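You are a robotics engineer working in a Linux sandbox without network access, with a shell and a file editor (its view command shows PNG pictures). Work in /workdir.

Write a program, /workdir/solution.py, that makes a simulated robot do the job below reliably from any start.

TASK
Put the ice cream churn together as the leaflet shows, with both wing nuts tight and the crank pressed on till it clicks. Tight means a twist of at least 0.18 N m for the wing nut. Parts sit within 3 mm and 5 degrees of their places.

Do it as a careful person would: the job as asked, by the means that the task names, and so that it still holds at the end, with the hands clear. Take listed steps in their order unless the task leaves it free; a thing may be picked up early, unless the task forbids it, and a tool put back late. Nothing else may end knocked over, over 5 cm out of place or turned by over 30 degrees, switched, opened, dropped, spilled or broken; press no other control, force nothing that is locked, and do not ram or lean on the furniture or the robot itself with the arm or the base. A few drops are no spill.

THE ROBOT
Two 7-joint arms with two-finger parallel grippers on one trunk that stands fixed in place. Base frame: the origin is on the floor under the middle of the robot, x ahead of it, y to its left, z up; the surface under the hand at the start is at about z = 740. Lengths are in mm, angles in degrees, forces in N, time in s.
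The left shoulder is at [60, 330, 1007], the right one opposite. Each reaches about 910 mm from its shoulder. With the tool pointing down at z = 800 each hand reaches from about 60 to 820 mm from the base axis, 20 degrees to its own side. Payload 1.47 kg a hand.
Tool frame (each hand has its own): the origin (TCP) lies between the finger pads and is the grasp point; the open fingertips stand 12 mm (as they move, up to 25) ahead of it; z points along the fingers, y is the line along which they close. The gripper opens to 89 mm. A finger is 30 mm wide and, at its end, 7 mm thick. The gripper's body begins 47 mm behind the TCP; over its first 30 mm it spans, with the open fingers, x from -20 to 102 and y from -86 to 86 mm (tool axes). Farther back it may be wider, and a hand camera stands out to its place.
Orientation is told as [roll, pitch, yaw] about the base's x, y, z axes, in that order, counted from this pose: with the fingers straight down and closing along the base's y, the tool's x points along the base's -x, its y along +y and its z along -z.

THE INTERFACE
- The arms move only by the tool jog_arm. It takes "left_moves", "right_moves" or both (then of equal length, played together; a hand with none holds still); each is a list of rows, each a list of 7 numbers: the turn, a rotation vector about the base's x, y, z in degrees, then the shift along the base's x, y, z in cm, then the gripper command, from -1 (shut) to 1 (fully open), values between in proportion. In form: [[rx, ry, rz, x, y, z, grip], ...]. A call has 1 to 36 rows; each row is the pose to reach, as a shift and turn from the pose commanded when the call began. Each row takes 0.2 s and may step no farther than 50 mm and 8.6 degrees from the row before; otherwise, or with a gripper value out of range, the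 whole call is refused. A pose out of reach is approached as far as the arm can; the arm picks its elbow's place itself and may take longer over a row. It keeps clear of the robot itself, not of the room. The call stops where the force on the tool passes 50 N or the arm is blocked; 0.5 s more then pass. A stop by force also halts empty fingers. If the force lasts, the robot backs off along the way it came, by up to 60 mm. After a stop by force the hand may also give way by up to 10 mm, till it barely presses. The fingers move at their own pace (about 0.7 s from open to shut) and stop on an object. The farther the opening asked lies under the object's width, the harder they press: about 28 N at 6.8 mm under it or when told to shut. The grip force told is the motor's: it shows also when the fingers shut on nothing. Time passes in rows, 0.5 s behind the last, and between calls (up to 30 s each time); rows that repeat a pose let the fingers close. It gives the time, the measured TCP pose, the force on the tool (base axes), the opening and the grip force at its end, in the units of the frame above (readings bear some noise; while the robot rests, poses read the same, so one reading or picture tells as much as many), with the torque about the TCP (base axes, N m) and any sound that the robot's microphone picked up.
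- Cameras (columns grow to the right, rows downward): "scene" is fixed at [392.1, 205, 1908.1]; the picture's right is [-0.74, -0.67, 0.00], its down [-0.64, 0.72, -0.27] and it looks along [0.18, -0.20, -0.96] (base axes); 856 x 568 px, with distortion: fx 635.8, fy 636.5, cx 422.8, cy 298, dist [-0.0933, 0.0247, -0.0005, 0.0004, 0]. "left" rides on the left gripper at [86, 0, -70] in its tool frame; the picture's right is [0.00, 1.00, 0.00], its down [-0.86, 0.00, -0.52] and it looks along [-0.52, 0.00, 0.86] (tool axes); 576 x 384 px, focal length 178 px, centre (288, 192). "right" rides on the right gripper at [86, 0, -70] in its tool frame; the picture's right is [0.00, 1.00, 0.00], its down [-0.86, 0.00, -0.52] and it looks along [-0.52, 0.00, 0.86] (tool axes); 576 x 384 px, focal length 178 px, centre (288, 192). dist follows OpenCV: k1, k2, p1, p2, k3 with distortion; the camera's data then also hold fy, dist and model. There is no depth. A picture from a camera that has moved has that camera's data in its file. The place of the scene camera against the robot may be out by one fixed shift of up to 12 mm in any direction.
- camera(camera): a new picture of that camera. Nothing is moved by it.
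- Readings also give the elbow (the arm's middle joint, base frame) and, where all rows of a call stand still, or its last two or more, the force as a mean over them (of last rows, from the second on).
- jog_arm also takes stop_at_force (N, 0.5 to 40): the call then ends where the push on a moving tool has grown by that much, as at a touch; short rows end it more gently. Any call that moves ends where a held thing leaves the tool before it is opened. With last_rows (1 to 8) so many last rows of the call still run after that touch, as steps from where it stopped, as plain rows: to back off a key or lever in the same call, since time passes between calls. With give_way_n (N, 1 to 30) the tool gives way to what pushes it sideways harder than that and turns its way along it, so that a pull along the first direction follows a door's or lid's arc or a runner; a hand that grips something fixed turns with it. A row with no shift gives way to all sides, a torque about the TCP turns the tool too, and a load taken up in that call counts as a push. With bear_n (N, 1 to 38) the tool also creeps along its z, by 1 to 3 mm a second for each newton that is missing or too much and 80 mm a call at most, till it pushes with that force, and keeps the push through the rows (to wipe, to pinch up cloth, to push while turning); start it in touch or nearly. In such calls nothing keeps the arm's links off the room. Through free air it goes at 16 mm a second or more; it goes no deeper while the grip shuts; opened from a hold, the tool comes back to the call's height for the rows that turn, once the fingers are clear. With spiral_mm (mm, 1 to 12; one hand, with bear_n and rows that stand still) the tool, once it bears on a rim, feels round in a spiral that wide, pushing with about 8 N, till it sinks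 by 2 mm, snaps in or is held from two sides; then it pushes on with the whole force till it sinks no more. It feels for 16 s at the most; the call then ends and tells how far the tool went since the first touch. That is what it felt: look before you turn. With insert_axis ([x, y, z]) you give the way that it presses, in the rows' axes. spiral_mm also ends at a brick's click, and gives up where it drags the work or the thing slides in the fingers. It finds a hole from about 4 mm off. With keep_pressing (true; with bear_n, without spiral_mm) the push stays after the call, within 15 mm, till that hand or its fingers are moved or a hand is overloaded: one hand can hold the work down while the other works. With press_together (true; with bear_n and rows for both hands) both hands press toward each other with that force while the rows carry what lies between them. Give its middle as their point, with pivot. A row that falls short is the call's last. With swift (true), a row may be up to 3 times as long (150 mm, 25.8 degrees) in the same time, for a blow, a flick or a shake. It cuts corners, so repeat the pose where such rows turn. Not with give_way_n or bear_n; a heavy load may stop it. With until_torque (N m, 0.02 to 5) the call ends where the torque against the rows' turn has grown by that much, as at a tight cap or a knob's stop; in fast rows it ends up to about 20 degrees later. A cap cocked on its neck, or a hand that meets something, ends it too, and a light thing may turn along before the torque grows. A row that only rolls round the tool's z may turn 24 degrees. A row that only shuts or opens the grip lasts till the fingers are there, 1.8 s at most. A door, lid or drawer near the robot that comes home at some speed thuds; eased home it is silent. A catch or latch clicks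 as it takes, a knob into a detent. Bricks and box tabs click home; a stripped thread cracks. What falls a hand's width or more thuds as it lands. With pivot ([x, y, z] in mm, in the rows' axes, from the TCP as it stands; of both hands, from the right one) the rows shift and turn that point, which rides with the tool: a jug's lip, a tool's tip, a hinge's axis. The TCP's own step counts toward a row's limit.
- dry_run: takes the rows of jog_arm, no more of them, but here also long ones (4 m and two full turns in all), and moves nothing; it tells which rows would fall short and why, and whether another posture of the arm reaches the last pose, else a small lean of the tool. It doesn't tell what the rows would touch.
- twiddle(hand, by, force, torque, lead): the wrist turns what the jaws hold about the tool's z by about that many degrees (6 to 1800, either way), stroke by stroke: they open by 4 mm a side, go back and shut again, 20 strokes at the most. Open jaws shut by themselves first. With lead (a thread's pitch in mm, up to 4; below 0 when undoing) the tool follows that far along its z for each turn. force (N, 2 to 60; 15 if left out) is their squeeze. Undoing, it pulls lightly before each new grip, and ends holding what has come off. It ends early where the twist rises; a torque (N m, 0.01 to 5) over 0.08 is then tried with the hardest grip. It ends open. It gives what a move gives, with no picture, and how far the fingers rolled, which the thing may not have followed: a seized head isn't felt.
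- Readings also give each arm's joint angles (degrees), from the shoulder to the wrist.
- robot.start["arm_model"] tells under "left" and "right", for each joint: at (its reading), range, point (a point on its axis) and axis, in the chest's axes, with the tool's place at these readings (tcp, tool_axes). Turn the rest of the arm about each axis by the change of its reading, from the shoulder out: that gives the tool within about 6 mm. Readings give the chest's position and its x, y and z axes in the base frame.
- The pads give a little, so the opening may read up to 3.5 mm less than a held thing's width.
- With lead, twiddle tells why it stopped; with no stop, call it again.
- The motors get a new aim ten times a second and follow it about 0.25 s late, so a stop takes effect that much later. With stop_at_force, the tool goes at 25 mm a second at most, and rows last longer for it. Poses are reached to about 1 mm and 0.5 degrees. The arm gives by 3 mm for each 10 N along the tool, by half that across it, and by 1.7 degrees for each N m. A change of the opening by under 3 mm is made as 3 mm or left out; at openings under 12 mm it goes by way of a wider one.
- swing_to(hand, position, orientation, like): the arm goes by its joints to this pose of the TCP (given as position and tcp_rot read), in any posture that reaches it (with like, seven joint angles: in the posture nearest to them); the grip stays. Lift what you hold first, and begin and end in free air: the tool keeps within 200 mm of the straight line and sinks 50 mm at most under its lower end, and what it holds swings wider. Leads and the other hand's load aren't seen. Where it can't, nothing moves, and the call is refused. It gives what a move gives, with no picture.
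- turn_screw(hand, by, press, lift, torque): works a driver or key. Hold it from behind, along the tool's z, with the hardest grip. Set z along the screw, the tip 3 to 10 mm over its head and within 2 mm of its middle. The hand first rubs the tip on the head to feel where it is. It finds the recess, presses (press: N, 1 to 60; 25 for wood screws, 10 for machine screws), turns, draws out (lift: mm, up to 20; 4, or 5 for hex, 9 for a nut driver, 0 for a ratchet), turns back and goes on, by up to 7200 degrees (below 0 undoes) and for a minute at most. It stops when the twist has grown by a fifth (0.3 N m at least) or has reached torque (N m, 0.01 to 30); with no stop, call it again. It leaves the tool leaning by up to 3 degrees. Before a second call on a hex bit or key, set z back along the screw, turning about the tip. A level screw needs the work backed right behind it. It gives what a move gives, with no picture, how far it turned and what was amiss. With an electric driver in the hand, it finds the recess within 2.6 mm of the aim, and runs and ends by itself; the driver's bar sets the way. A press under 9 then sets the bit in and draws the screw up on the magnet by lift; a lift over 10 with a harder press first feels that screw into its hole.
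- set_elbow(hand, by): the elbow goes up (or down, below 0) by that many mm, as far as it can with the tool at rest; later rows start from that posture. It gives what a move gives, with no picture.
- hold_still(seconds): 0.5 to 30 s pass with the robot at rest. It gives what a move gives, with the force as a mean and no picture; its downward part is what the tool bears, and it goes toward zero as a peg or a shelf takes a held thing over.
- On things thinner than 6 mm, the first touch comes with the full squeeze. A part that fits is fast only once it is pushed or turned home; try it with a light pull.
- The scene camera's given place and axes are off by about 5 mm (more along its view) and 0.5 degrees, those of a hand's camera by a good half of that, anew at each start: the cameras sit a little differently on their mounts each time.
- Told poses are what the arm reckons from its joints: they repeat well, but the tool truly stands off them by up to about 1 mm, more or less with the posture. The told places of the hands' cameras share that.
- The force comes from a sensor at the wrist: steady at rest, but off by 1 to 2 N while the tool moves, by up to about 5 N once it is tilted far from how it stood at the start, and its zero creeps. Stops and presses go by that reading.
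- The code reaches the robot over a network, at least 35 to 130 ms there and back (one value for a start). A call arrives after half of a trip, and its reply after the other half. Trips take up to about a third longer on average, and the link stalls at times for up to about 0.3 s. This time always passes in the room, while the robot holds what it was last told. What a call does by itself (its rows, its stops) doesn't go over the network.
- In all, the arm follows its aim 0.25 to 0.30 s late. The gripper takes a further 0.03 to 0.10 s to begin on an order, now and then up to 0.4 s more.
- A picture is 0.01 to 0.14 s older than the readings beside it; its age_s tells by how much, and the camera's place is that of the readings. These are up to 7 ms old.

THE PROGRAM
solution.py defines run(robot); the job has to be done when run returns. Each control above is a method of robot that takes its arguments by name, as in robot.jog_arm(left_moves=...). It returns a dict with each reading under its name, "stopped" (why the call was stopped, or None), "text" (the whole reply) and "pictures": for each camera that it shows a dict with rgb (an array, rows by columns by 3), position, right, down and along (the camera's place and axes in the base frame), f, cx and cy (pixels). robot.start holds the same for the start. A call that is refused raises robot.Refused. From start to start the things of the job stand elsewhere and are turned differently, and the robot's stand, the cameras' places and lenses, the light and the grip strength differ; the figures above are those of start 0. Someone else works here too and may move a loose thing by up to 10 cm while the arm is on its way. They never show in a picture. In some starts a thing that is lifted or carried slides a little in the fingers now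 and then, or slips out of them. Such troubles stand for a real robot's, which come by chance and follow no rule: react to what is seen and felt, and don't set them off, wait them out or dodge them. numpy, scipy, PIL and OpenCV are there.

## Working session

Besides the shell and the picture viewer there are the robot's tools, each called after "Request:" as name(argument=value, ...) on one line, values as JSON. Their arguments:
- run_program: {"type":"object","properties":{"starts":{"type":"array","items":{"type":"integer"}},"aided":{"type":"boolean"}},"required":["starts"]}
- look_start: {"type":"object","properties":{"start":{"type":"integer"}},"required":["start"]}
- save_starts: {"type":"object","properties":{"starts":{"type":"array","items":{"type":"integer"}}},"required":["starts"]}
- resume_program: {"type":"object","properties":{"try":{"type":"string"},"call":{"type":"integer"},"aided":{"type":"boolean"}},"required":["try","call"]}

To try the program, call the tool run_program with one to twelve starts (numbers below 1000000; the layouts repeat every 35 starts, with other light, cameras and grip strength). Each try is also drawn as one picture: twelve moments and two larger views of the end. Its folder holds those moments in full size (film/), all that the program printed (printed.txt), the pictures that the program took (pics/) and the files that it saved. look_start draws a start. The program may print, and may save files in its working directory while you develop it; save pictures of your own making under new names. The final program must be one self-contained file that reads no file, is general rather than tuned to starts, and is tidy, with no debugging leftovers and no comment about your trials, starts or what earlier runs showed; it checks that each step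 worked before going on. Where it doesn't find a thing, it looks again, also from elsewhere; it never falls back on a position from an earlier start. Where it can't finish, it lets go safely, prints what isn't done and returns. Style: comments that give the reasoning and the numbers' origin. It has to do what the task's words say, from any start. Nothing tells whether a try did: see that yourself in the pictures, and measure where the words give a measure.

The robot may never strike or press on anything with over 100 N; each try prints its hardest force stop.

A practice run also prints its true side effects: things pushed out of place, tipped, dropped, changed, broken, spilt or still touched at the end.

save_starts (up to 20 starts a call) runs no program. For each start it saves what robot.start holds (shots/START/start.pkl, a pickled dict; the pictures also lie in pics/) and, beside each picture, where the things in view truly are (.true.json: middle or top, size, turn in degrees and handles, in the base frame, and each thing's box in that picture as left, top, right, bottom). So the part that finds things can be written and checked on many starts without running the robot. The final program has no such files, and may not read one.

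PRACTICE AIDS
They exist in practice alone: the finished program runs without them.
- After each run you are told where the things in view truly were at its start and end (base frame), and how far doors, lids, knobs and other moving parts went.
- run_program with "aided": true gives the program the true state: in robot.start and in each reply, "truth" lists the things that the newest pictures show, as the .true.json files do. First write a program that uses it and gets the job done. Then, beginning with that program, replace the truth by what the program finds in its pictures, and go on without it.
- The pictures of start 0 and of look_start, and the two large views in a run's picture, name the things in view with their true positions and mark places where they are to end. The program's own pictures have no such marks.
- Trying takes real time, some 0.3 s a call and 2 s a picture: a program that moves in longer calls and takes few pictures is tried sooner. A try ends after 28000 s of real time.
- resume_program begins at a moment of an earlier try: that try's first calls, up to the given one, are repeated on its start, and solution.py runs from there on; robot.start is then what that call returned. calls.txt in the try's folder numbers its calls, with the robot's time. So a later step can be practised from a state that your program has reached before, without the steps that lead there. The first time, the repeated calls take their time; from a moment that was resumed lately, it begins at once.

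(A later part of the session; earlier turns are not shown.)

```bash
cd /workdir; cat devtail.py x_survey.py lib.py t8.py build.sh lm.py; cat layouts.txt | head -50 | cut -c1-260
```

```text
# ======== DEV ONLY ========
import pickle as _pk, builtins as _bi, warnings as _w, time as _tm
_w.simplefilter('ignore'); np.set_printoptions(precision=1, suppress=True, linewidth=200)
_F = open('dev.txt', 'w'); _LOG = []
def note(*a): _bi.print(*a, file=_F, flush=True)
def _f(v, n=1): return ' '.join(f'{x:.{n}f}' for x in np.ravel(v))
class _Spy:
    def __init__(s, r): s.r = r; s.start = r.start; s.last = r.start; s.n = 0; s.truth = r.start.get('truth')
    def __getattr__(s, name):
        f = getattr(s.r, name)
        def call(**k):
            L = f(**k); s.n += 1
            if name == 'camera':
                P = dict(L['pictures'][k['camera']]); P['cam'] = k['camera']; P['tag'] = ''; P['truth'] = s.truth = L.get('truth'); P['call'] = s.n
                P['read'] = {a: b for a, b in s.last.items() if a not in ('pictures', 'text', 'arm_model', 'truth')}
                _LOG.append(P); note(f'#{s.n} pic', len(_LOG) - 1, k['camera'], '' if len(_LOG) > 1 else list(L))
            elif name == 'dry_run':
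                note(f'#{s.n} dry', {a: str(b)[:200] for a, b in L.items() if a not in ('text', 'pictures', 'truth', 'stopped')})
            else:
                s.last = L; h = k.get('hand') or ('left' if 'left_moves' in k else 'right')
                R = Rotation.from_euler('xyz', L[h + '_tcp_rot'], degrees=True).as_matrix() * (-1, 1, -1)
                ex = {a[:200]: str(b)[:200] for a, b in L.items() if not a.startswith(('stopped', 'left_', 'right_', 'chest', 'left joints', 'right joints')) and a not in ('t', 'text', 'pictures', 'truth', 'arm_model')}
                op = {a: b for a, b in k.items() if not a.endswith('_moves') and a != 'hand'}
                note(f"#{s.n} {L['t']:.0f} {h[0]} {'' if name == 'jog_arm' else name}{len(k.get(h + '_moves', []))} {op or ''}|p {_f(L[h + '_position'])}|a {_f(angles_of(R))}|F {_f(L[h + '_wrist_force'])}|M {_f(L[h + '_moment'], 2)}|o {L[h + '_opening']}|J {_f(L[h + '_joint angles'], 0)}|",
                     (L['stopped'] or '')[:200].replace('the force on the tool changed by as much as was asked', 'FORCE').split('the commanded pose now')[0], ex or '')
            return L
        return call
def _save():
    for P in _LOG:
        if not isinstance(P['rgb'], bytes): P['rgb'] = cv2.imencode('.png', np.ascontiguousarray(P['rgb']))[1].tobytes()
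    _pk.dump(_LOG, open('log.pkl', 'wb'))
def run(robot):
    robot=_Spy(robot)
    try:
        arms=[Arm(robot,s) for s in ('left','right')]
        for a in arms: a.go(a.home)
        for a in arms:
            for x,y in ((330,280),(520,110),(690,270)):
                a.go(pose(attitude(0,20),(x,y*a.sign,1000))); a.picture()
            a.go(a.home)
        T={}
        for P in _LOG:
            for t in P['truth']: T[t['name'],round(t['centre'][0]/8),round(t['centre'][1]/8)]=t
        for a in arms:
            for t in T.values():
                if t['name'] in('cream can','dasher','can lid','gear bridge','wing nut','crank') and a.sign*(t['centre'][1]+.1)>0:
                    p=np.array([*t['centre'][:2],935.]); az=a.outward(p); a.go(pose(attitude(az,22),p-35*heading(az))); a.picture(); _LOG[-1]['tag']=t['name']
            a.go(a.home)
    finally: _save()
# dev: load the source pieces into one namespace
import glob,warnings; warnings.simplefilter('ignore')
for f in sorted(glob.glob('/workdir/src/[0-9]*.py')): exec(compile(open(f).read(),f,'exec'))
np.set_printoptions(precision=2,suppress=True,linewidth=200)
from lm import load,tile
def views_of(L):
    V=[View(P,np.array(P['read'][P['cam']+'_position']),P['read'][P['cam']+'_opening']) if P['cam']!='scene' else None for P in L]
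    return V
def draw(v,items,crop=None,sc=2,covers=()):
    im=cv2.resize((255*(v.rgb/255.)**.7).astype('u1'),None,fx=sc,fy=sc,interpolation=cv2.INTER_CUBIC)
    for S,T in items:
        X,_=outline_in(v,S,T,covers)
        if len(X):
            for u in (v.project(apply(T,X))+.5)*sc-.5: cv2.circle(im,tuple(int(round(a)) for a in u),0 if sc<3 else 1,(0,255,0),-1)
    if isinstance(crop,int):
        c=np.clip(v.project(apply(items[0][1],items[0][0].middle)),crop,v.size-crop); crop=(*(c-crop),*(c+crop))
    return im if crop is None else im[int(crop[1]*sc):int(crop[3]*sc),int(crop[0]*sc):int(crop[2]*sc)]
SHAPES={'cream can':CAN,'dasher':DASHER,'can lid':LID,'gear bridge':BRIDGE,'wing nut':NUT,'crank':CRANK,'ice cream pail':PAIL}
def true_pose(t):
    S=SHAPES[t['name']]; R=spin(z=t['yaw'])@spin(x=90 if t['tilt']>80 else 0)
    return pose(R,np.array(t['centre'])-R@S.middle)
def survey_of(run,n=3):
    L=load(run); V=views_of(L)
    for h in ('left','right'):
        ix=[i for i,P in enumerate(L) if P['cam']==h][:n]
        calibrate([[V[i] for i in ix]],[],(14,10,6,4,2,1.5)); M=V[ix[0]].mount
        for v,P in zip(V,L):
            if P['cam']==h: v.set_mount(M)
        c=table_colour([V[i] for i in ix])
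        for v,P in zip(V,L):
            if P['cam']==h: v.table_colour=c; v.side=h
    T=[]
    for P in L:
        for t in P['truth'] or []:
            if not any(t['name']==u['name'] and length(np.subtract(t['centre'],u['centre']))<10 for u in T): T.append(t)
    return L,V,T
S020=(41,43,45,46,47,48,49,50,51,52,53,54)
from lib import *
import time,pickle,sys
from multiprocessing import Pool
class R: start=pickle.load(open('shots/0/start.pkl','rb'))
def desc(m):
    if not m: return 'NONE'
    a,b=angles_of(m.pick),angles_of(m.put); c=apply(inverse(m.pick),apply(m.target@inverse(m.target),[0,0,0]))
    h=apply(inverse(m.put)@m.target,m.pinch.centre)
    return '%s %s c%.1f az%.0f t%.0f>az%.0f t%.0f px%.0f d%.1f w%d%s'%(m.arm.side[0],'M' if m.mounts else 'lean%.0f@%.0f,%.0f'%(lean(m.target),*m.target[:2,3]),m.cost,a[0],a[1],b[0],b[1],h[0],tip_ahead(m.pinch.width)-h[2],m.pinch.width,'')
def setup(s):
    L,V,T=survey_of(f'020_start{s}'); room=Room(); room.map_table(V[:6]); used=[]
    T.sort(key=lambda t:t['centre'][1])
    for p in room.things:
        for t in T:
            if SHAPES.get(t['name']) is p.shape and t not in used and p.pose is None: p.pose=true_pose(t); used.append(t)
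    return room,[Arm(R,s) for s in('left','right')]
def one(s):
    cv2.setNumThreads(1)
    room,arms=setup(s); out=[]
    for p in room.parts:
        if p.pose is None: continue
        for k in range(4):
            t0=time.time(); m=Planner(room,arms,p).next_move(p.pose); out.append(f'{p.name[:6]} {time.time()-t0:.0f}s {desc(m)}')
            if not m: break
            p.pose=m.target
            if m.mounts: break
        p.mounted=True; p.pose=room.pail.pose@p.seat
    return f'{s}: '+'\n    '.join(out)
if __name__=='__main__':
    print([len(x) for x in hand_skin(50)])
    for r in Pool(2).imap(one,S020[:4]): print(r)
#!/bin/bash
# build.sh [tail files...] : solution.py = src + tails
cd /workdir; cat src/[0-9]*.py "$@" > solution.py; python3 -c "import ast;ast.parse(open('solution.py').read())" && wc -l solution.py
import pickle,sys,glob,cv2,numpy as np
def load(run):
    L=pickle.load(open(sorted(glob.glob(f'/workdir/runs/{run}*'))[0]+'/log.pkl','rb'))
    for P in L:
        if isinstance(P['rgb'],bytes): P['rgb']=cv2.imdecode(np.frombuffer(P['rgb'],'u1'),1)
    return L
def tile(ims,cols,out='/workdir/v/m.png'):
    H=max(i.shape[0] for i in ims);W=max(i.shape[1] for i in ims)
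    ims=[np.pad(i,((0,H-i.shape[0]),(0,W-i.shape[1]),(0,0))) for i in ims]
    while len(ims)%cols: ims.append(np.zeros_like(ims[0]))
    cv2.imwrite(out,np.vstack([np.hstack(ims[i:i+cols]) for i in range(0,len(ims),cols)])[...,::-1])
if __name__=='__main__':
    L=load(sys.argv[1]); cols=int(sys.argv[2]); sc=float(sys.argv[3]); c=None if sys.argv[4]=='-' else list(map(int,sys.argv[4].split(',')))
    ims=[]
    for n in sys.argv[5:]:
        im=L[int(n)]['rgb']
        if c: im=im[c[1]:c[3],c[0]:c[2]]
        im=cv2.resize(np.ascontiguousarray(im),None,fx=sc,fy=sc,interpolation=cv2.INTER_CUBIC if sc>1 else cv2.INTER_AREA)
        cv2.putText(im,n,(3,14),0,0.5,(255,255,0),1); ims.append(im)
    tile(ims,cols)
0 [446.2, 672.6, 1006.3] [575.1, -332.8, 1030.0] [0.0, -0.1, 1007.0] [ 392.1  205.  1908.1] (568, 856, 3) 635.8
     can lid [579.0, 209.0, 752.0] [82.0, 82.0, 25.0] 76.0 0 [740.0, 765.0] {}
     crank [689.0, -212.0, 752.0] [86.0, 24.0, 44.0] 106.0 88 [738.0, 766.0] {}
     cream can [753.0, 233.0, 792.0] [72.0, 72.0, 105.0] -37.0 0 [740.0, 845.0] {}
     dasher [591.0, 313.0, 809.0] [62.0, 62.0, 138.0] 73.0 0 [740.0, 878.0] {}
     gear bridge [478.0, -16.0, 761.0] [224.0, 54.0, 42.0] 69.0 0 [740.0, 782.0] {}
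     ice cream pail [655.0, 0.0, 816.0] [224.0, 164.0, 152.0] -90.0 0 [740.0, 891.0] {}
     wing nut [680.0, -325.0, 747.0] [34.0, 14.0, 22.0] -80.0 90 [740.0, 754.0] {}
     wing nut [826.0, -259.0, 747.0] [34.0, 14.0, 22.0] 85.0 90 [740.0, 754.0] {}
1 [456.0, 79.4, 1030.8] [378.3, -266.3, 1123.5] [0.2, -0.1, 1007.0] [ 418.7 -190.1 1806. ] (568, 856, 3) 588.5
     can lid [482.0, -165.0, 752.0] [82.0, 82.0, 25.0] 3.0 0 [740.0, 765.0] {}
     crank [592.0, -262.0, 752.0] [86.0, 24.0, 44.0] -18.0 88 [738.0, 766.0] {}
     cream can [736.0, 109.0, 792.0] [72.0, 72.0, 105.0] 33.0 0 [740.0, 845.0] {}
     dasher [505.0, 118.0, 809.0] [62.0, 62.0, 138.0] 49.0 0 [740.0, 878.0] {}
     gear bridge [692.0, -387.0, 761.0] [224.0, 54.0, 42.0] -90.0 0 [740.0, 782.0] {}
     ice cream pail [655.0, -100.0, 816.0] [224.0, 164.0, 152.0] -90.0 0 [740.0, 891.0] {}
     wing nut [461.0, -1.0, 747.0] [34.0, 14.0, 22.0] -6.0 90 [740.0, 754.0] {}
     wing nut [612.0, -428.0, 747.0] [34.0, 14.0, 22.0] -23.0 90 [740.0, 754.0] {}
2 [438.4, 148.2, 1039.3] [333.3, -622.7, 1057.6] [-0.0, 0.1, 1007.0] [ 349.3 -156.8 1907. ] (568, 856, 3) 622.7
     can lid [633.0, 253.0, 752.0] [82.0, 82.0, 25.0] 144.0 0 [740.0, 765.0] {}
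     crank [757.0, -362.0, 752.0] [86.0, 24.0, 44.0] -91.0 88 [738.0, 766.0] {}
     cream can [559.0, 86.0, 792.0] [72.0, 72.0, 105.0] 49.0 0 [740.0, 845.0] {}
     dasher [380.0, 177.0, 809.0] [62.0, 62.0, 138.0] 44.0 0 [740.0, 878.0] {}
     gear bridge [605.0, -358.0, 761.0] [224.0, 54.0, 42.0] -121.0 0 [740.0, 782.0] {}
     ice cream pail [605.0, -100.0, 816.0] [224.0, 164.0, 152.0] -90.0 0 [740.0, 891.0] {}
     wing nut [435.0, -72.0, 747.0] [34.0, 14.0, 22.0] -66.0 90 [740.0, 754.0] {}
     wing nut [764.0, -28.0, 747.0] [34.0, 14.0, 22.0] 41.0 90 [740.0, 754.0] {}
3 [381.3, 88.9, 1100.7] [328.3, -213.1, 1136.9] [0.1, -0.0, 1007.0] [ 229.8  -48.8 1851. ] (568, 856, 3) 686.1
     can lid [613.0, 159.0, 752.0] [82.0, 82.0, 25.0] 155.0 0 [740.0, 765.0] {}
     crank [670.0, -277.0, 752.0] [86.0, 24.0, 44.0] 27.0 88 [738.0, 766.0] {}
     cream can [505.0, -25.0, 792.0] [72.0, 72.0, 105.0] 39.0 0 [740.0, 845.0] {}
     dasher [760.0, 277.0, 809.0] [62.0, 62.0, 138.0] 164.0 0 [740.0, 878.0] {}
     gear bridge [734.0, -447.0, 761.0] [224.0, 54.0, 42.0] -76.0 0 [740.0, 782.0] {}
     wing nut [464.0, -238.0, 747.0] [34.0, 14.0, 22.0] 44.0 90 [740.0, 754.0] {}
     wing nut [468.0, -172.0, 747.0] [34.0, 14.0, 22.0] -164.0 90 [740.0, 754.0] {}
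4 [463.1, 653.0, 1047.9] [391.9, -246.1, 1114.1] [-0.1, -0.3, 1007.0] [ 232.2  152.4 1942.3] (568, 856, 3) 680.0
     can lid [492.0, 208.0, 752.0] [82.0, 82.0, 25.0] 128.0 0 [740.0, 765.0] {}
     crank [491.0, -359.0, 752.0] [86.0, 24.0, 44.0] -132.0 88 [738.0, 766.0] {}
     cream can [711.0, 125.0, 792.0] [72.0, 72.0, 105.0] -100.0 0 [740.0, 845.0] {}
     dasher [706.0, 283.0, 809.0] [62.0, 62.0, 138.0] 108.0 0 [740.0, 878.0] {}
     gear bridge [652.0, -324.0, 761.0] [224.0, 54.0, 42.0] -64.0 0 [740.0, 782.0] {}
     wing nut [410.0, -114.0, 747.0] [34.0, 14.0, 22.0] 122.0 90 [740.0, 754.0] {}
     wing nut [760.0, -295.0, 747.0] [34.0, 14.0, 22.0] 94.0 90 [740.0, 754.0] {}
5 [353.0, 169.4, 1125.3] [375.5, -111.9, 1110.6] [0.1, -0.1, 1006.9] [ 353.8   -7.4 1841.4] (568, 856, 3) 535.6
     can lid [585.0, 217.0, 752.0] [82.0, 82.0, 25.0] -130.0 0 [740.0, 765.0] {}
     crank [358.0, -105.0, 752.0] [86.0, 24.0, 44.0] 24.0 88 [738.0, 766.0] {}
     cream can [457.0, 288.0, 792.0] [72.0, 72.0, 105.0] 31.0 0 [740.0, 845.0] {}
     dasher [537.0, 412.0, 809.0] [62.0, 62.0, 138.0] 15.0 0 [740.0, 878.0] {}
     gear bridge [714.0, -254.0, 761.0] [224.0, 54.0, 42.0] -65.0 0 [740.0, 782.0] {}
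     ice cream pail [605.0, 0.0, 816.0] [224.0, 164.0, 152.0] -90.0 0 [740.0, 891.0] {}
```

View /workdir/start0/pics/000_scene.png

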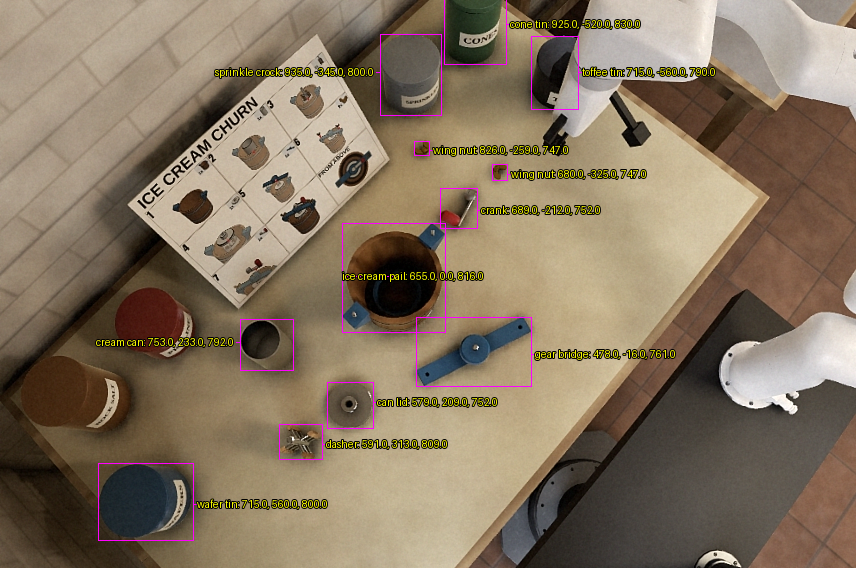

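```bash
cd /workdir; ls runs | head -60; ls runs/018*; grep -v pic runs/015_start2/dev.txt 2>/dev/null | cut -c1-220 | head -70
```

```text
003_start0
004_start0
005_start0
006_start0
007_start0
008_start0
009_start0
010_start0
011_start1
012_start2
012_start4
012_start5
013_start2
013_start4
013_start5
014_start2
015_start2
016_start2
017_start2
018_start2
019_start38
019_start42
019_start44
019_start61
019_start62
019_start69
020_start41
020_start43
020_start45
020_start46
020_start47
020_start48
020_start49
020_start50
020_start51
020_start52
020_start53
020_start54
calls.txt
dev.txt
film
film.png
log.pkl
pics
printed.txt
solution.py
169 r go 480.0 -200.0 1020.0|p 479.6 -199.7 1019.1|a 59.9 60.2 -0.1|F -0.1 -0.5 0.5|M -0.03 0.00 0.05|o 88.8 0|J 31 -27 -28 149 68 39 -108|e 1289|  
172 l go 560.0 30.0 980.0|p 560.2 30.8 980.9|a -30.0 9.9 0.1|F -0.3 -0.7 0.1|M 0.11 -0.04 0.01|o 50.0 0|J 68 18 -42 100 15 58 -9|e 1274|  
175 l go 603.0 2.0 960.0|p 603.8 1.5 959.9|a 46.8 -0.0 0.2|F -0.7 -0.4 -0.1|M 0.06 -0.10 0.00|o 50.0 0|J 60 43 -48 69 30 81 62|e 1198|  
176 l go 603.0 2.0 927.0|p 602.7 2.1 927.0|a 46.9 -0.0 0.2|F -0.7 -0.2 0.0|M 0.03 -0.09 0.00|o 50.0 0|J 61 44 -47 74 31 76 62|e 1195|  
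177 l grip 0|p 602.8 1.7 927.2|a 46.8 -0.0 0.1|F -0.5 -0.8 0.0|M 0.01 -0.12 -0.01|o 4.0 26|J 61 43 -47 74 31 76 62|e 1195|  
181 l turn|p 603.4 2.3 926.6|a -133.0 -0.0 0.2|F -0.1 0.1 0.1|M 0.00 0.00 0.01|o 4.0 26|J 43 36 -17 76 11 70 -108|e 1216|  
182 l grip 44|p 603.4 2.3 926.6|a -132.9 -0.1 0.2|F -0.2 -0.2 0.2|M 0.03 -0.03 0.01|o 44.1 0|J 43 36 -17 75 11 70 -108|e 1216|  
185 l go 603.0 2.0 926.5|p 603.5 2.1 926.4|a 46.8 -0.1 -0.1|F -0.8 -0.3 0.2|M 0.04 -0.11 0.01|o 44.1 0|J 62 44 -48 74 32 76 61|e 1193|  
186 l grip 0|p 603.5 2.2 926.3|a 46.7 -0.1 -0.0|F -1.1 0.1 0.3|M 0.08 -0.11 0.00|o 4.0 26|J 62 44 -48 74 32 76 61|e 1193|  
190 l turn|p 603.0 2.1 925.6|a -133.0 -0.1 0.2|F -0.8 -0.2 -0.1|M 0.05 -0.08 0.00|o 4.0 26|J 42 36 -16 76 10 70 -107|e 1216|  
191 l grip 44|p 603.0 2.0 925.7|a -133.0 -0.1 0.2|F -0.8 -0.4 -0.1|M 0.07 -0.11 0.01|o 44.1 0|J 42 36 -16 76 10 70 -107|e 1216|  
194 l go 603.0 2.0 926.0|p 603.2 2.1 925.5|a 47.0 -0.0 0.1|F -0.3 -0.5 0.1|M 0.07 -0.04 0.01|o 44.1 0|J 61 44 -47 74 32 76 62|e 1194|  
195 l grip 0|p 603.2 2.2 926.1|a 46.9 -0.0 0.1|F 0.2 -0.5 0.2|M 0.08 -0.05 0.00|o 4.0 26|J 61 44 -47 74 32 76 62|e 1194|  
199 l turn|p 603.2 2.3 925.6|a -133.1 0.1 0.2|F -0.3 -0.8 0.1|M 0.12 -0.04 0.02|o 4.0 26|J 43 36 -18 76 11 70 -108|e 1216|  
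200 l grip 44|p 603.2 2.4 925.6|a -133.1 0.1 0.2|F -0.3 -0.7 0.1|M 0.11 -0.05 0.01|o 44.1 0|J 43 36 -18 76 11 70 -108|e 1216|  
203 l go 603.0 2.0 925.5|p 602.7 2.2 925.5|a 47.1 -0.0 -0.2|F -0.3 -0.6 -0.2|M 0.09 -0.04 0.01|o 44.1 0|J 61 43 -47 74 31 75 62|e 1196|  
204 l grip 0|p 602.7 2.1 925.5|a 47.0 -0.0 -0.2|F -0.4 -1.1 -0.1|M 0.09 -0.11 0.00|o 4.0 26|J 61 43 -47 74 31 75 62|e 1196|  
208 l turn|p 603.4 2.5 925.0|a -133.1 -0.1 0.1|F -0.5 -0.3 0.0|M 0.08 -0.04 0.02|o 4.0 26|J 43 36 -17 76 10 70 -108|e 1216|  
209 l grip 44|p 603.5 2.5 925.0|a -133.1 -0.1 0.1|F -0.4 -0.6 -0.1|M 0.09 -0.06 0.01|o 44.1 0|J 43 36 -17 76 10 70 -108|e 1216|  
211 l go 603.0 2.0 925.0|p 603.5 1.8 924.9|a 47.0 -0.1 0.2|F -0.7 -0.2 -0.1|M 0.03 -0.10 0.01|o 44.1 0|J 61 44 -46 74 31 76 62|e 1194|  
213 l grip 0|p 603.5 2.0 925.0|a 46.9 -0.0 0.2|F -1.4 0.7 -0.3|M 0.05 -0.11 0.00|o 4.0 26|J 61 44 -46 74 31 76 62|e 1194|  
217 l turn|p 603.4 2.2 924.5|a -133.1 -0.0 0.2|F -0.3 -0.2 -0.1|M 0.07 -0.05 0.04|o 4.0 26|J 43 36 -17 76 10 70 -108|e 1216|  
218 l grip 44|p 603.4 2.1 924.5|a -133.1 -0.0 0.2|F -0.4 -0.4 -0.1|M 0.06 -0.06 0.01|o 44.1 0|J 43 36 -17 76 10 70 -108|e 1216|  
221 l go 603.0 2.0 924.5|p 603.0 1.6 924.4|a 46.9 -0.0 -0.2|F -0.5 -0.2 0.1|M 0.04 -0.07 0.01|o 44.1 0|J 62 44 -48 74 32 75 61|e 1194|  
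222 l grip 0|p 603.0 1.6 924.4|a 46.8 -0.0 0.0|F -0.5 -0.2 0.2|M 0.03 -0.08 0.00|o 4.0 26|J 62 44 -48 74 32 75 61|e 1194|  
226 l turn|p 603.9 2.7 923.8|a -133.3 -0.2 0.1|F 2.0 1.2 0.5|M 0.02 -0.04 0.02|o 4.0 26|J 43 36 -17 76 10 70 -108|e 1215|  
227 l grip 44|p 603.1 2.2 924.0|a -132.8 0.2 -0.1|F -0.1 -0.4 0.3|M 0.07 -0.01 0.02|o 44.1 0|J 43 36 -17 75 10 70 -108|e 1215|  
230 l go 603.0 2.0 924.0|p 603.3 1.9 924.0|a 46.9 -0.0 0.3|F -0.3 0.1 0.3|M 0.00 -0.04 0.02|o 44.1 0|J 61 44 -46 74 31 76 62|e 1194|  
231 l grip 0|p 603.3 2.0 923.6|a 47.0 -0.0 0.4|F -0.8 0.7 0.3|M 0.03 0.00 0.01|o 4.0 25|J 61 44 -46 74 31 76 62|e 1194|  
235 l turn|p 603.2 2.3 923.0|a -133.0 -0.0 0.2|F -0.2 -0.1 0.0|M 0.03 -0.04 0.01|o 4.0 26|J 42 36 -16 76 10 70 -107|e 1216|  
236 l grip 44|p 603.2 2.2 923.0|a -133.0 -0.0 0.2|F -0.5 -0.2 0.1|M 0.03 -0.07 0.02|o 44.1 0|J 42 36 -16 76 10 70 -107|e 1216|  
238 l go 603.0 2.0 923.5|p 603.0 1.7 923.9|a 47.0 -0.0 0.0|F -0.4 -0.2 0.3|M 0.02 -0.05 0.01|o 44.1 0|J 62 44 -48 74 32 76 61|e 1193|  
240 l grip 0|p 602.8 1.7 923.9|a 47.0 -0.0 -0.1|F -0.9 0.7 2.3|M 0.02 0.00 0.01|o 4.0 26|J 62 44 -48 74 32 76 61|e 1193|  
243 l turn|p 603.9 2.8 923.6|a -133.3 -0.2 -0.0|F 1.7 0.8 0.1|M 0.07 -0.08 0.02|o 4.0 26|J 42 36 -16 76 10 70 -108|e 1215|  
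245 l grip 44|p 602.6 1.8 923.3|a -133.1 -0.1 0.0|F -0.3 -0.3 0.1|M 0.06 -0.05 0.01|o 44.1 0|J 42 36 -16 76 10 70 -107|e 1216|  
247 l go 603.0 2.0 923.0|p 603.7 2.0 923.4|a 46.8 -0.1 -0.1|F -0.1 0.0 0.0|M 0.01 -0.02 0.01|o 44.1 0|J 62 44 -48 74 32 75 61|e 1194|  
249 l grip 0|p 603.7 2.1 923.3|a 46.8 -0.1 -0.1|F -0.4 0.1 0.2|M 0.04 -0.01 0.00|o 4.0 26|J 62 44 -48 74 32 75 61|e 1194|  
252 l turn|p 603.6 2.2 922.6|a -133.3 -0.1 0.2|F 2.4 -0.2 -0.1|M 0.04 -0.04 0.04|o 4.0 26|J 43 36 -17 76 11 70 -108|e 1215|  
254 l grip 44|p 602.9 1.9 922.2|a -133.0 -0.1 0.1|F -0.2 -0.4 0.0|M 0.07 -0.04 0.02|o 44.1 0|J 43 36 -17 76 11 70 -108|e 1215|  
256 l go 603.0 2.0 922.5|p 602.9 1.6 922.5|a 47.0 -0.1 0.0|F -0.3 -0.5 0.0|M 0.07 -0.05 0.01|o 44.1 0|J 61 44 -47 74 31 75 62|e 1194|  
258 l grip 0|p 602.9 1.8 922.4|a 47.0 -0.1 0.0|F -0.5 -0.6 0.1|M 0.11 -0.06 0.01|o 4.0 26|J 61 44 -47 74 31 75 62|e 1194|  
261 l turn|p 604.0 2.6 922.1|a -133.1 -0.1 0.1|F 2.1 0.7 0.0|M 0.23 -0.18 0.04|o 4.0 26|J 42 36 -16 76 10 70 -108|e 1215|  
262 l grip 44|p 603.2 2.3 922.2|a -133.2 -0.1 0.1|F -0.3 -0.5 0.3|M 0.08 -0.04 0.01|o 44.1 0|J 42 36 -16 76 10 70 -108|e 1215|  
265 l go 603.0 2.0 922.0|p 603.1 1.9 921.9|a 47.0 -0.0 0.0|F -0.4 -0.4 0.1|M 0.07 -0.05 0.01|o 44.1 0|J 62 44 -48 74 32 75 61|e 1193|  
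266 l grip 0|p 603.4 2.0 922.2|a 47.0 -0.0 0.0|F -0.2 -0.4 0.0|M 0.06 -0.03 0.00|o 4.0 26|J 62 44 -48 74 32 75 61|e 1193|  
270 l turn|p 603.7 2.5 921.4|a -133.1 -0.1 0.3|F 3.3 -0.5 0.0|M 0.08 -0.01 0.04|o 4.0 26|J 42 36 -16 76 10 69 -107|e 1216|  
271 l grip 44|p 602.8 2.0 921.8|a -133.1 -0.1 0.3|F 0.2 -0.7 0.2|M 0.10 0.04 0.02|o 44.1 0|J 42 35 -16 76 10 69 -107|e 1216|  
274 l go 603.0 2.0 921.5|p 602.9 2.0 921.8|a 46.9 -0.0 -0.2|F -0.4 -0.4 -0.2|M 0.06 -0.05 0.01|o 44.1 0|J 62 44 -48 75 32 75 61|e 1193|  
275 l grip 0|p 603.0 1.9 921.9|a 46.8 -0.0 -0.2|F -0.1 -0.6 -0.1|M 0.05 -0.05 -0.01|o 4.0 26|J 62 44 -48 75 32 75 61|e 1193|  
279 l turn|p 603.8 2.6 921.1|a -132.9 -0.1 0.1|F 2.5 0.4 -0.2|M 0.13 -0.07 0.17|o 4.0 26|J 42 36 -16 76 10 70 -107|e 1215|  
280 l grip 44|p 602.6 2.0 921.1|a -133.0 -0.1 0.1|F -0.2 -0.6 -0.2|M 0.09 -0.03 0.01|o 44.1 0|J 42 36 -16 76 10 69 -107|e 1216|  
282 l go 603.0 2.0 921.0|p 602.9 1.6 921.3|a 47.1 -0.0 0.0|F -0.2 -0.7 0.1|M 0.10 -0.03 0.02|o 44.1 0|J 62 44 -48 74 32 75 61|e 1193|  
284 l grip 0|p 602.8 1.6 921.1|a 47.1 -0.0 0.0|F -0.4 -0.5 0.1|M 0.12 -0.04 0.06|o 4.0 26|J 62 44 -48 74 32 75 61|e 1193|  
285 l turn|p 602.7 1.7 921.1|a 33.7 -0.0 0.0|F 0.0 0.6 0.7|M -0.06 0.18 -0.20|o 4.0 27|J 60 43 -45 75 30 74 49|e 1197| stopped in row 3 (left hand): the torque grew by the amount asked; the commanded pose is now the meas
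287 l grip 44|p 602.7 1.7 921.1|a 34.0 -0.0 0.0|F 0.0 -0.4 0.0|M 0.07 0.00 0.01|o 44.1 0|J 60 43 -45 75 30 74 49|e 1197|  
289 l go 602.7 1.7 961.1|p 603.0 1.9 960.9|a 34.0 -0.0 0.0|F -0.3 -0.6 -0.1|M 0.09 -0.04 0.01|o 44.1 0|J 59 41 -45 70 28 80 51|e 1202|  
```

```bash
cd /workdir; for s in 41 43 45 46 47 48 49 50 51 52 53 54; do grep -E '\|p (299|300|301)\.[0-9] -?4[78]' runs/020_start$s/dev.txt | sed -E 's/.*(#[0-9]+) [0-9]+ (.).*\|J ([^|]*)\|.*/\2 \3/' | tr '\n' '|' ; echo; done; grep -v pic runs/018_start2/dev.txt | cut -c1-200 | tail -22
```

```text
l -17 -39 -10 137 -7 83 -24|r 10 -46 -28 136 -20 87 -9|l -46 -40 10 137 6 82 -39|r -10 -41 -15 137 -10 83 -21|l -40 -39 6 137 4 82 -36|r -14 -40 -13 137 -8 83 -23|
l -10 -41 -16 137 -10 83 -21|r -31 -39 -0 137 -0 82 -32|l -34 -39 1 137 1 82 -33|r -145 60 140 134 -34 97 8|l -34 -39 1 137 1 82 -33|r -138 65 138 133 -38 102 13|
l 8 -46 -27 136 -19 86 -10|r -9 -41 -16 137 -11 83 -20|l -13 -41 -13 137 -9 83 -22|r -32 -39 0 137 -0 82 -32|l -21 -39 -8 137 -5 82 -26|r -24 -39 -6 137 -3 82 -28|
l -16 -40 -11 137 -7 82 -24|r 8 -46 -27 136 -19 86 -10|l -44 -40 8 137 5 82 -38|r -11 -41 -14 137 -10 83 -21|l -62 -42 20 136 14 84 -47|r -13 -41 -13 137 -9 83 -22|
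l -2 -43 -21 137 -14 84 -17|r -17 -40 -10 137 -7 82 -24|l -24 -39 -6 137 -4 82 -28|r -45 -39 9 137 6 82 -39|l -19 -40 -9 137 -6 82 -26|r -39 -39 5 137 3 82 -36|
l -3 -42 -20 136 -13 84 -17|r 11 -47 -29 136 -20 87 -9|l -24 -39 -5 137 -4 82 -28|r -10 -41 -16 137 -10 83 -20|l -22 -40 -8 137 -5 82 -27|r -13 -40 -13 137 -8 83 -22|
l -16 -40 -11 137 -7 83 -24|r -20 -38 -9 136 -6 82 -19|r -18 -40 -10 137 -6 83 -25|l -44 -40 8 137 5 82 -38|r -45 -40 9 137 6 82 -39|l -42 -39 7 137 4 82 -37|r -62 -43 21 136 14 84 -48|
l 4 -44 -26 136 -18 85 -6|l 7 -45 -27 136 -19 86 -11|r -8 -41 -17 136 -11 84 -19|l -14 -40 -13 137 -8 83 -23|r -30 -39 -1 137 -1 82 -31|l -12 -41 -14 137 -9 83 -22|r -33 -39 0 137 0 82 -33|
l -11 -41 -15 137 -10 83 -21|r 10 -46 -29 136 -20 87 -9|l -35 -39 2 137 2 82 -34|r -9 -41 -16 137 -11 83 -20|l -36 -39 3 137 2 82 -34|r -8 -41 -17 136 -11 84 -19|
l -18 -40 -10 137 -6 82 -25|r -6 -42 -19 136 -12 84 -18|l -46 -40 10 137 7 82 -40|r -29 -39 -2 137 -2 82 -30|l -42 -39 7 137 4 82 -37|r -30 -39 -1 137 -1 82 -31|
l -10 -41 -15 137 -10 83 -21|r -2 -43 -21 137 -14 84 -16|l -34 -39 1 137 1 82 -33|r -22 -40 -7 137 -4 82 -27|l -28 -39 -3 137 -2 82 -30|r -18 -40 -10 137 -7 82 -24|
l -17 -40 -11 137 -7 82 -24|r 9 -46 -28 136 -20 87 -10|l -44 -40 9 137 6 82 -38|r -10 -41 -15 137 -10 83 -21|l -41 -39 7 137 4 82 -37|r -9 -41 -16 137 -10 83 -20|
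313 r go 621.9 -400.0 819.8|p 621.6 -399.1 819.5|a 0.5 64.8 -0.5|F 0.0 -1.1 -0.2|M 0.05 0.07 0.14|o 23.5 28|J -63 63 58 140 4 -60 -57|e 1114|  
315 r go 621.9 -400.0 775.8|p 621.5 -400.5 775.8|a 0.1 65.1 0.0|F 0.2 -0.9 0.0|M 0.03 0.10 0.11|o 23.5 28|J -61 71 53 136 -3 -62 -58|e 1071|  
316 r go 621.9 -400.0 766.8|p 622.0 -400.7 769.2|a 0.0 65.2 0.0|F 0.3 -1.0 1.1|M 0.04 0.05 0.12|o 23.5 28|J -60 72 52 135 -4 -63 -58|e 1065| stopped in row 1 (right hand): FORCE;  the row's line, as f
318 r grip 44|p 621.9 -400.7 769.1|a 0.0 65.2 0.0|F 0.0 -1.0 0.6|M 0.07 0.10 0.14|o 43.7 0|J -60 72 52 135 -4 -63 -58|e 1065|  
319 r go 622.0 -400.7 839.2|p 621.5 -399.6 838.9|a 0.0 65.1 0.1|F 0.0 -0.9 0.4|M 0.05 0.05 0.11|o 43.7 0|J -64 60 60 141 6 -59 -55|e 1131|  
322 r go 640.0 -400.0 840.0|p 639.6 -399.8 838.9|a 0.2 -0.0 0.0|F -0.2 -0.2 0.5|M 0.04 -0.02 0.01|o 43.7 0|J 18 33 -30 98 20 54 -20|e 1227|  
[ 641.44 -401.    740.  ] -1.0
328 r go 641.4 -401.0 829.6|p 640.8 -400.7 828.4|a -181.1 -0.4 0.2|F 0.0 -0.4 0.3|M 0.07 0.02 0.00|o 43.7 0|J 39 49 -59 96 46 63 146|e 1181|  
330 r go 641.4 -401.0 769.6|p 640.5 -400.2 768.0|a -180.9 -0.3 0.1|F 0.0 -0.5 0.5|M 0.08 0.00 0.01|o 43.7 0|J 37 54 -55 97 52 58 144|e 1154|  
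331 r go 642.4 -401.8 771.1|p 641.2 -401.0 770.2|a -180.9 -0.4 0.1|F 0.0 -0.2 0.3|M 0.04 0.01 0.00|o 43.7 0|J 37 54 -56 97 52 58 144|e 1155|  
332 r grip 0|p 641.2 -401.0 770.1|a -180.9 -0.4 0.2|F -0.1 -0.4 0.4|M 0.08 0.02 0.01|o 23.9 28|J 37 54 -56 97 52 58 144|e 1155|  
333 r go 641.4 -401.0 829.6|p 640.9 -400.5 828.9|a -180.9 -0.3 0.2|F 0.3 -0.3 -0.3|M 0.03 0.06 0.00|o 23.9 28|J 39 49 -60 96 46 63 146|e 1180|  
339 r go 600.0 -300.0 980.0|p 599.9 -299.4 979.2|a 0.2 -0.2 -0.1|F 0.0 -0.5 -0.3|M 0.10 0.00 -0.01|o 23.9 28|J 36 16 -38 98 10 69 -4|e 1277|  
342 r go 603.0 -94.5 973.6|p 602.9 -94.4 973.8|a 0.0 -0.2 -0.1|F 0.0 -0.3 -0.6|M 0.07 0.00 0.00|o 23.9 28|J 47 27 -31 84 14 73 15|e 1248|  
344 r go 603.0 -94.5 951.6|p 603.1 -94.1 951.0|a 0.0 -0.2 -0.1|F 0.1 -0.1 -0.2|M 0.05 0.02 0.00|o 23.9 28|J 47 28 -31 87 14 70 14|e 1246|  
345 r go 602.9 -94.9 952.1|p 602.9 -94.4 951.9|a 0.0 -0.2 -0.1|F 0.2 -0.3 -0.3|M 0.08 0.03 0.00|o 23.9 28|J 47 28 -31 86 14 70 14|e 1246|  
347 r bear|p 603.0 -94.5 938.1|a 0.0 -0.3 -0.0|F -0.1 -0.6 2.4|M 0.15 0.07 0.01|o 23.9 28|J 47 28 -30 88 15 68 14|e 1244|  
349 r bear|p 602.9 -94.5 937.9|a 0.0 -0.0 0.1|F -1.1 -0.5 9.2|M 0.07 0.06 0.00|o 23.9 28|J 47 28 -30 88 15 68 14|e 1245|  
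351 r bear|p 603.0 -94.5 937.6|a 0.0 0.2 0.1|F -5.4 -2.0 17.7|M 0.00 0.08 0.00|o 23.9 28|J 47 28 -30 89 15 67 14|e 1245|  
353 r bear|p 603.0 -94.5 936.3|a -0.1 0.1 -0.2|F -11.5 -4.0 26.6|M -0.19 0.30 -0.02|o 23.9 28|J 47 28 -30 88 15 68 14|e 1244|  {'heard': 'snap'}
355 r grip 44|p 603.0 -94.5 936.1|a -0.1 -0.0 -0.3|F 0.1 -0.3 0.4|M 0.05 0.01 0.01|o 44.1 0|J 47 28 -30 88 14 68 15|e 1244|  
356 r go 603.0 -94.5 976.3|p 602.7 -95.1 959.2|a -0.1 -0.0 -0.3|F 0.2 -0.2 0.1|M 0.05 0.03 0.00|o 44.1 0|J 47 27 -30 86 14 71 15|e 1247|  
```

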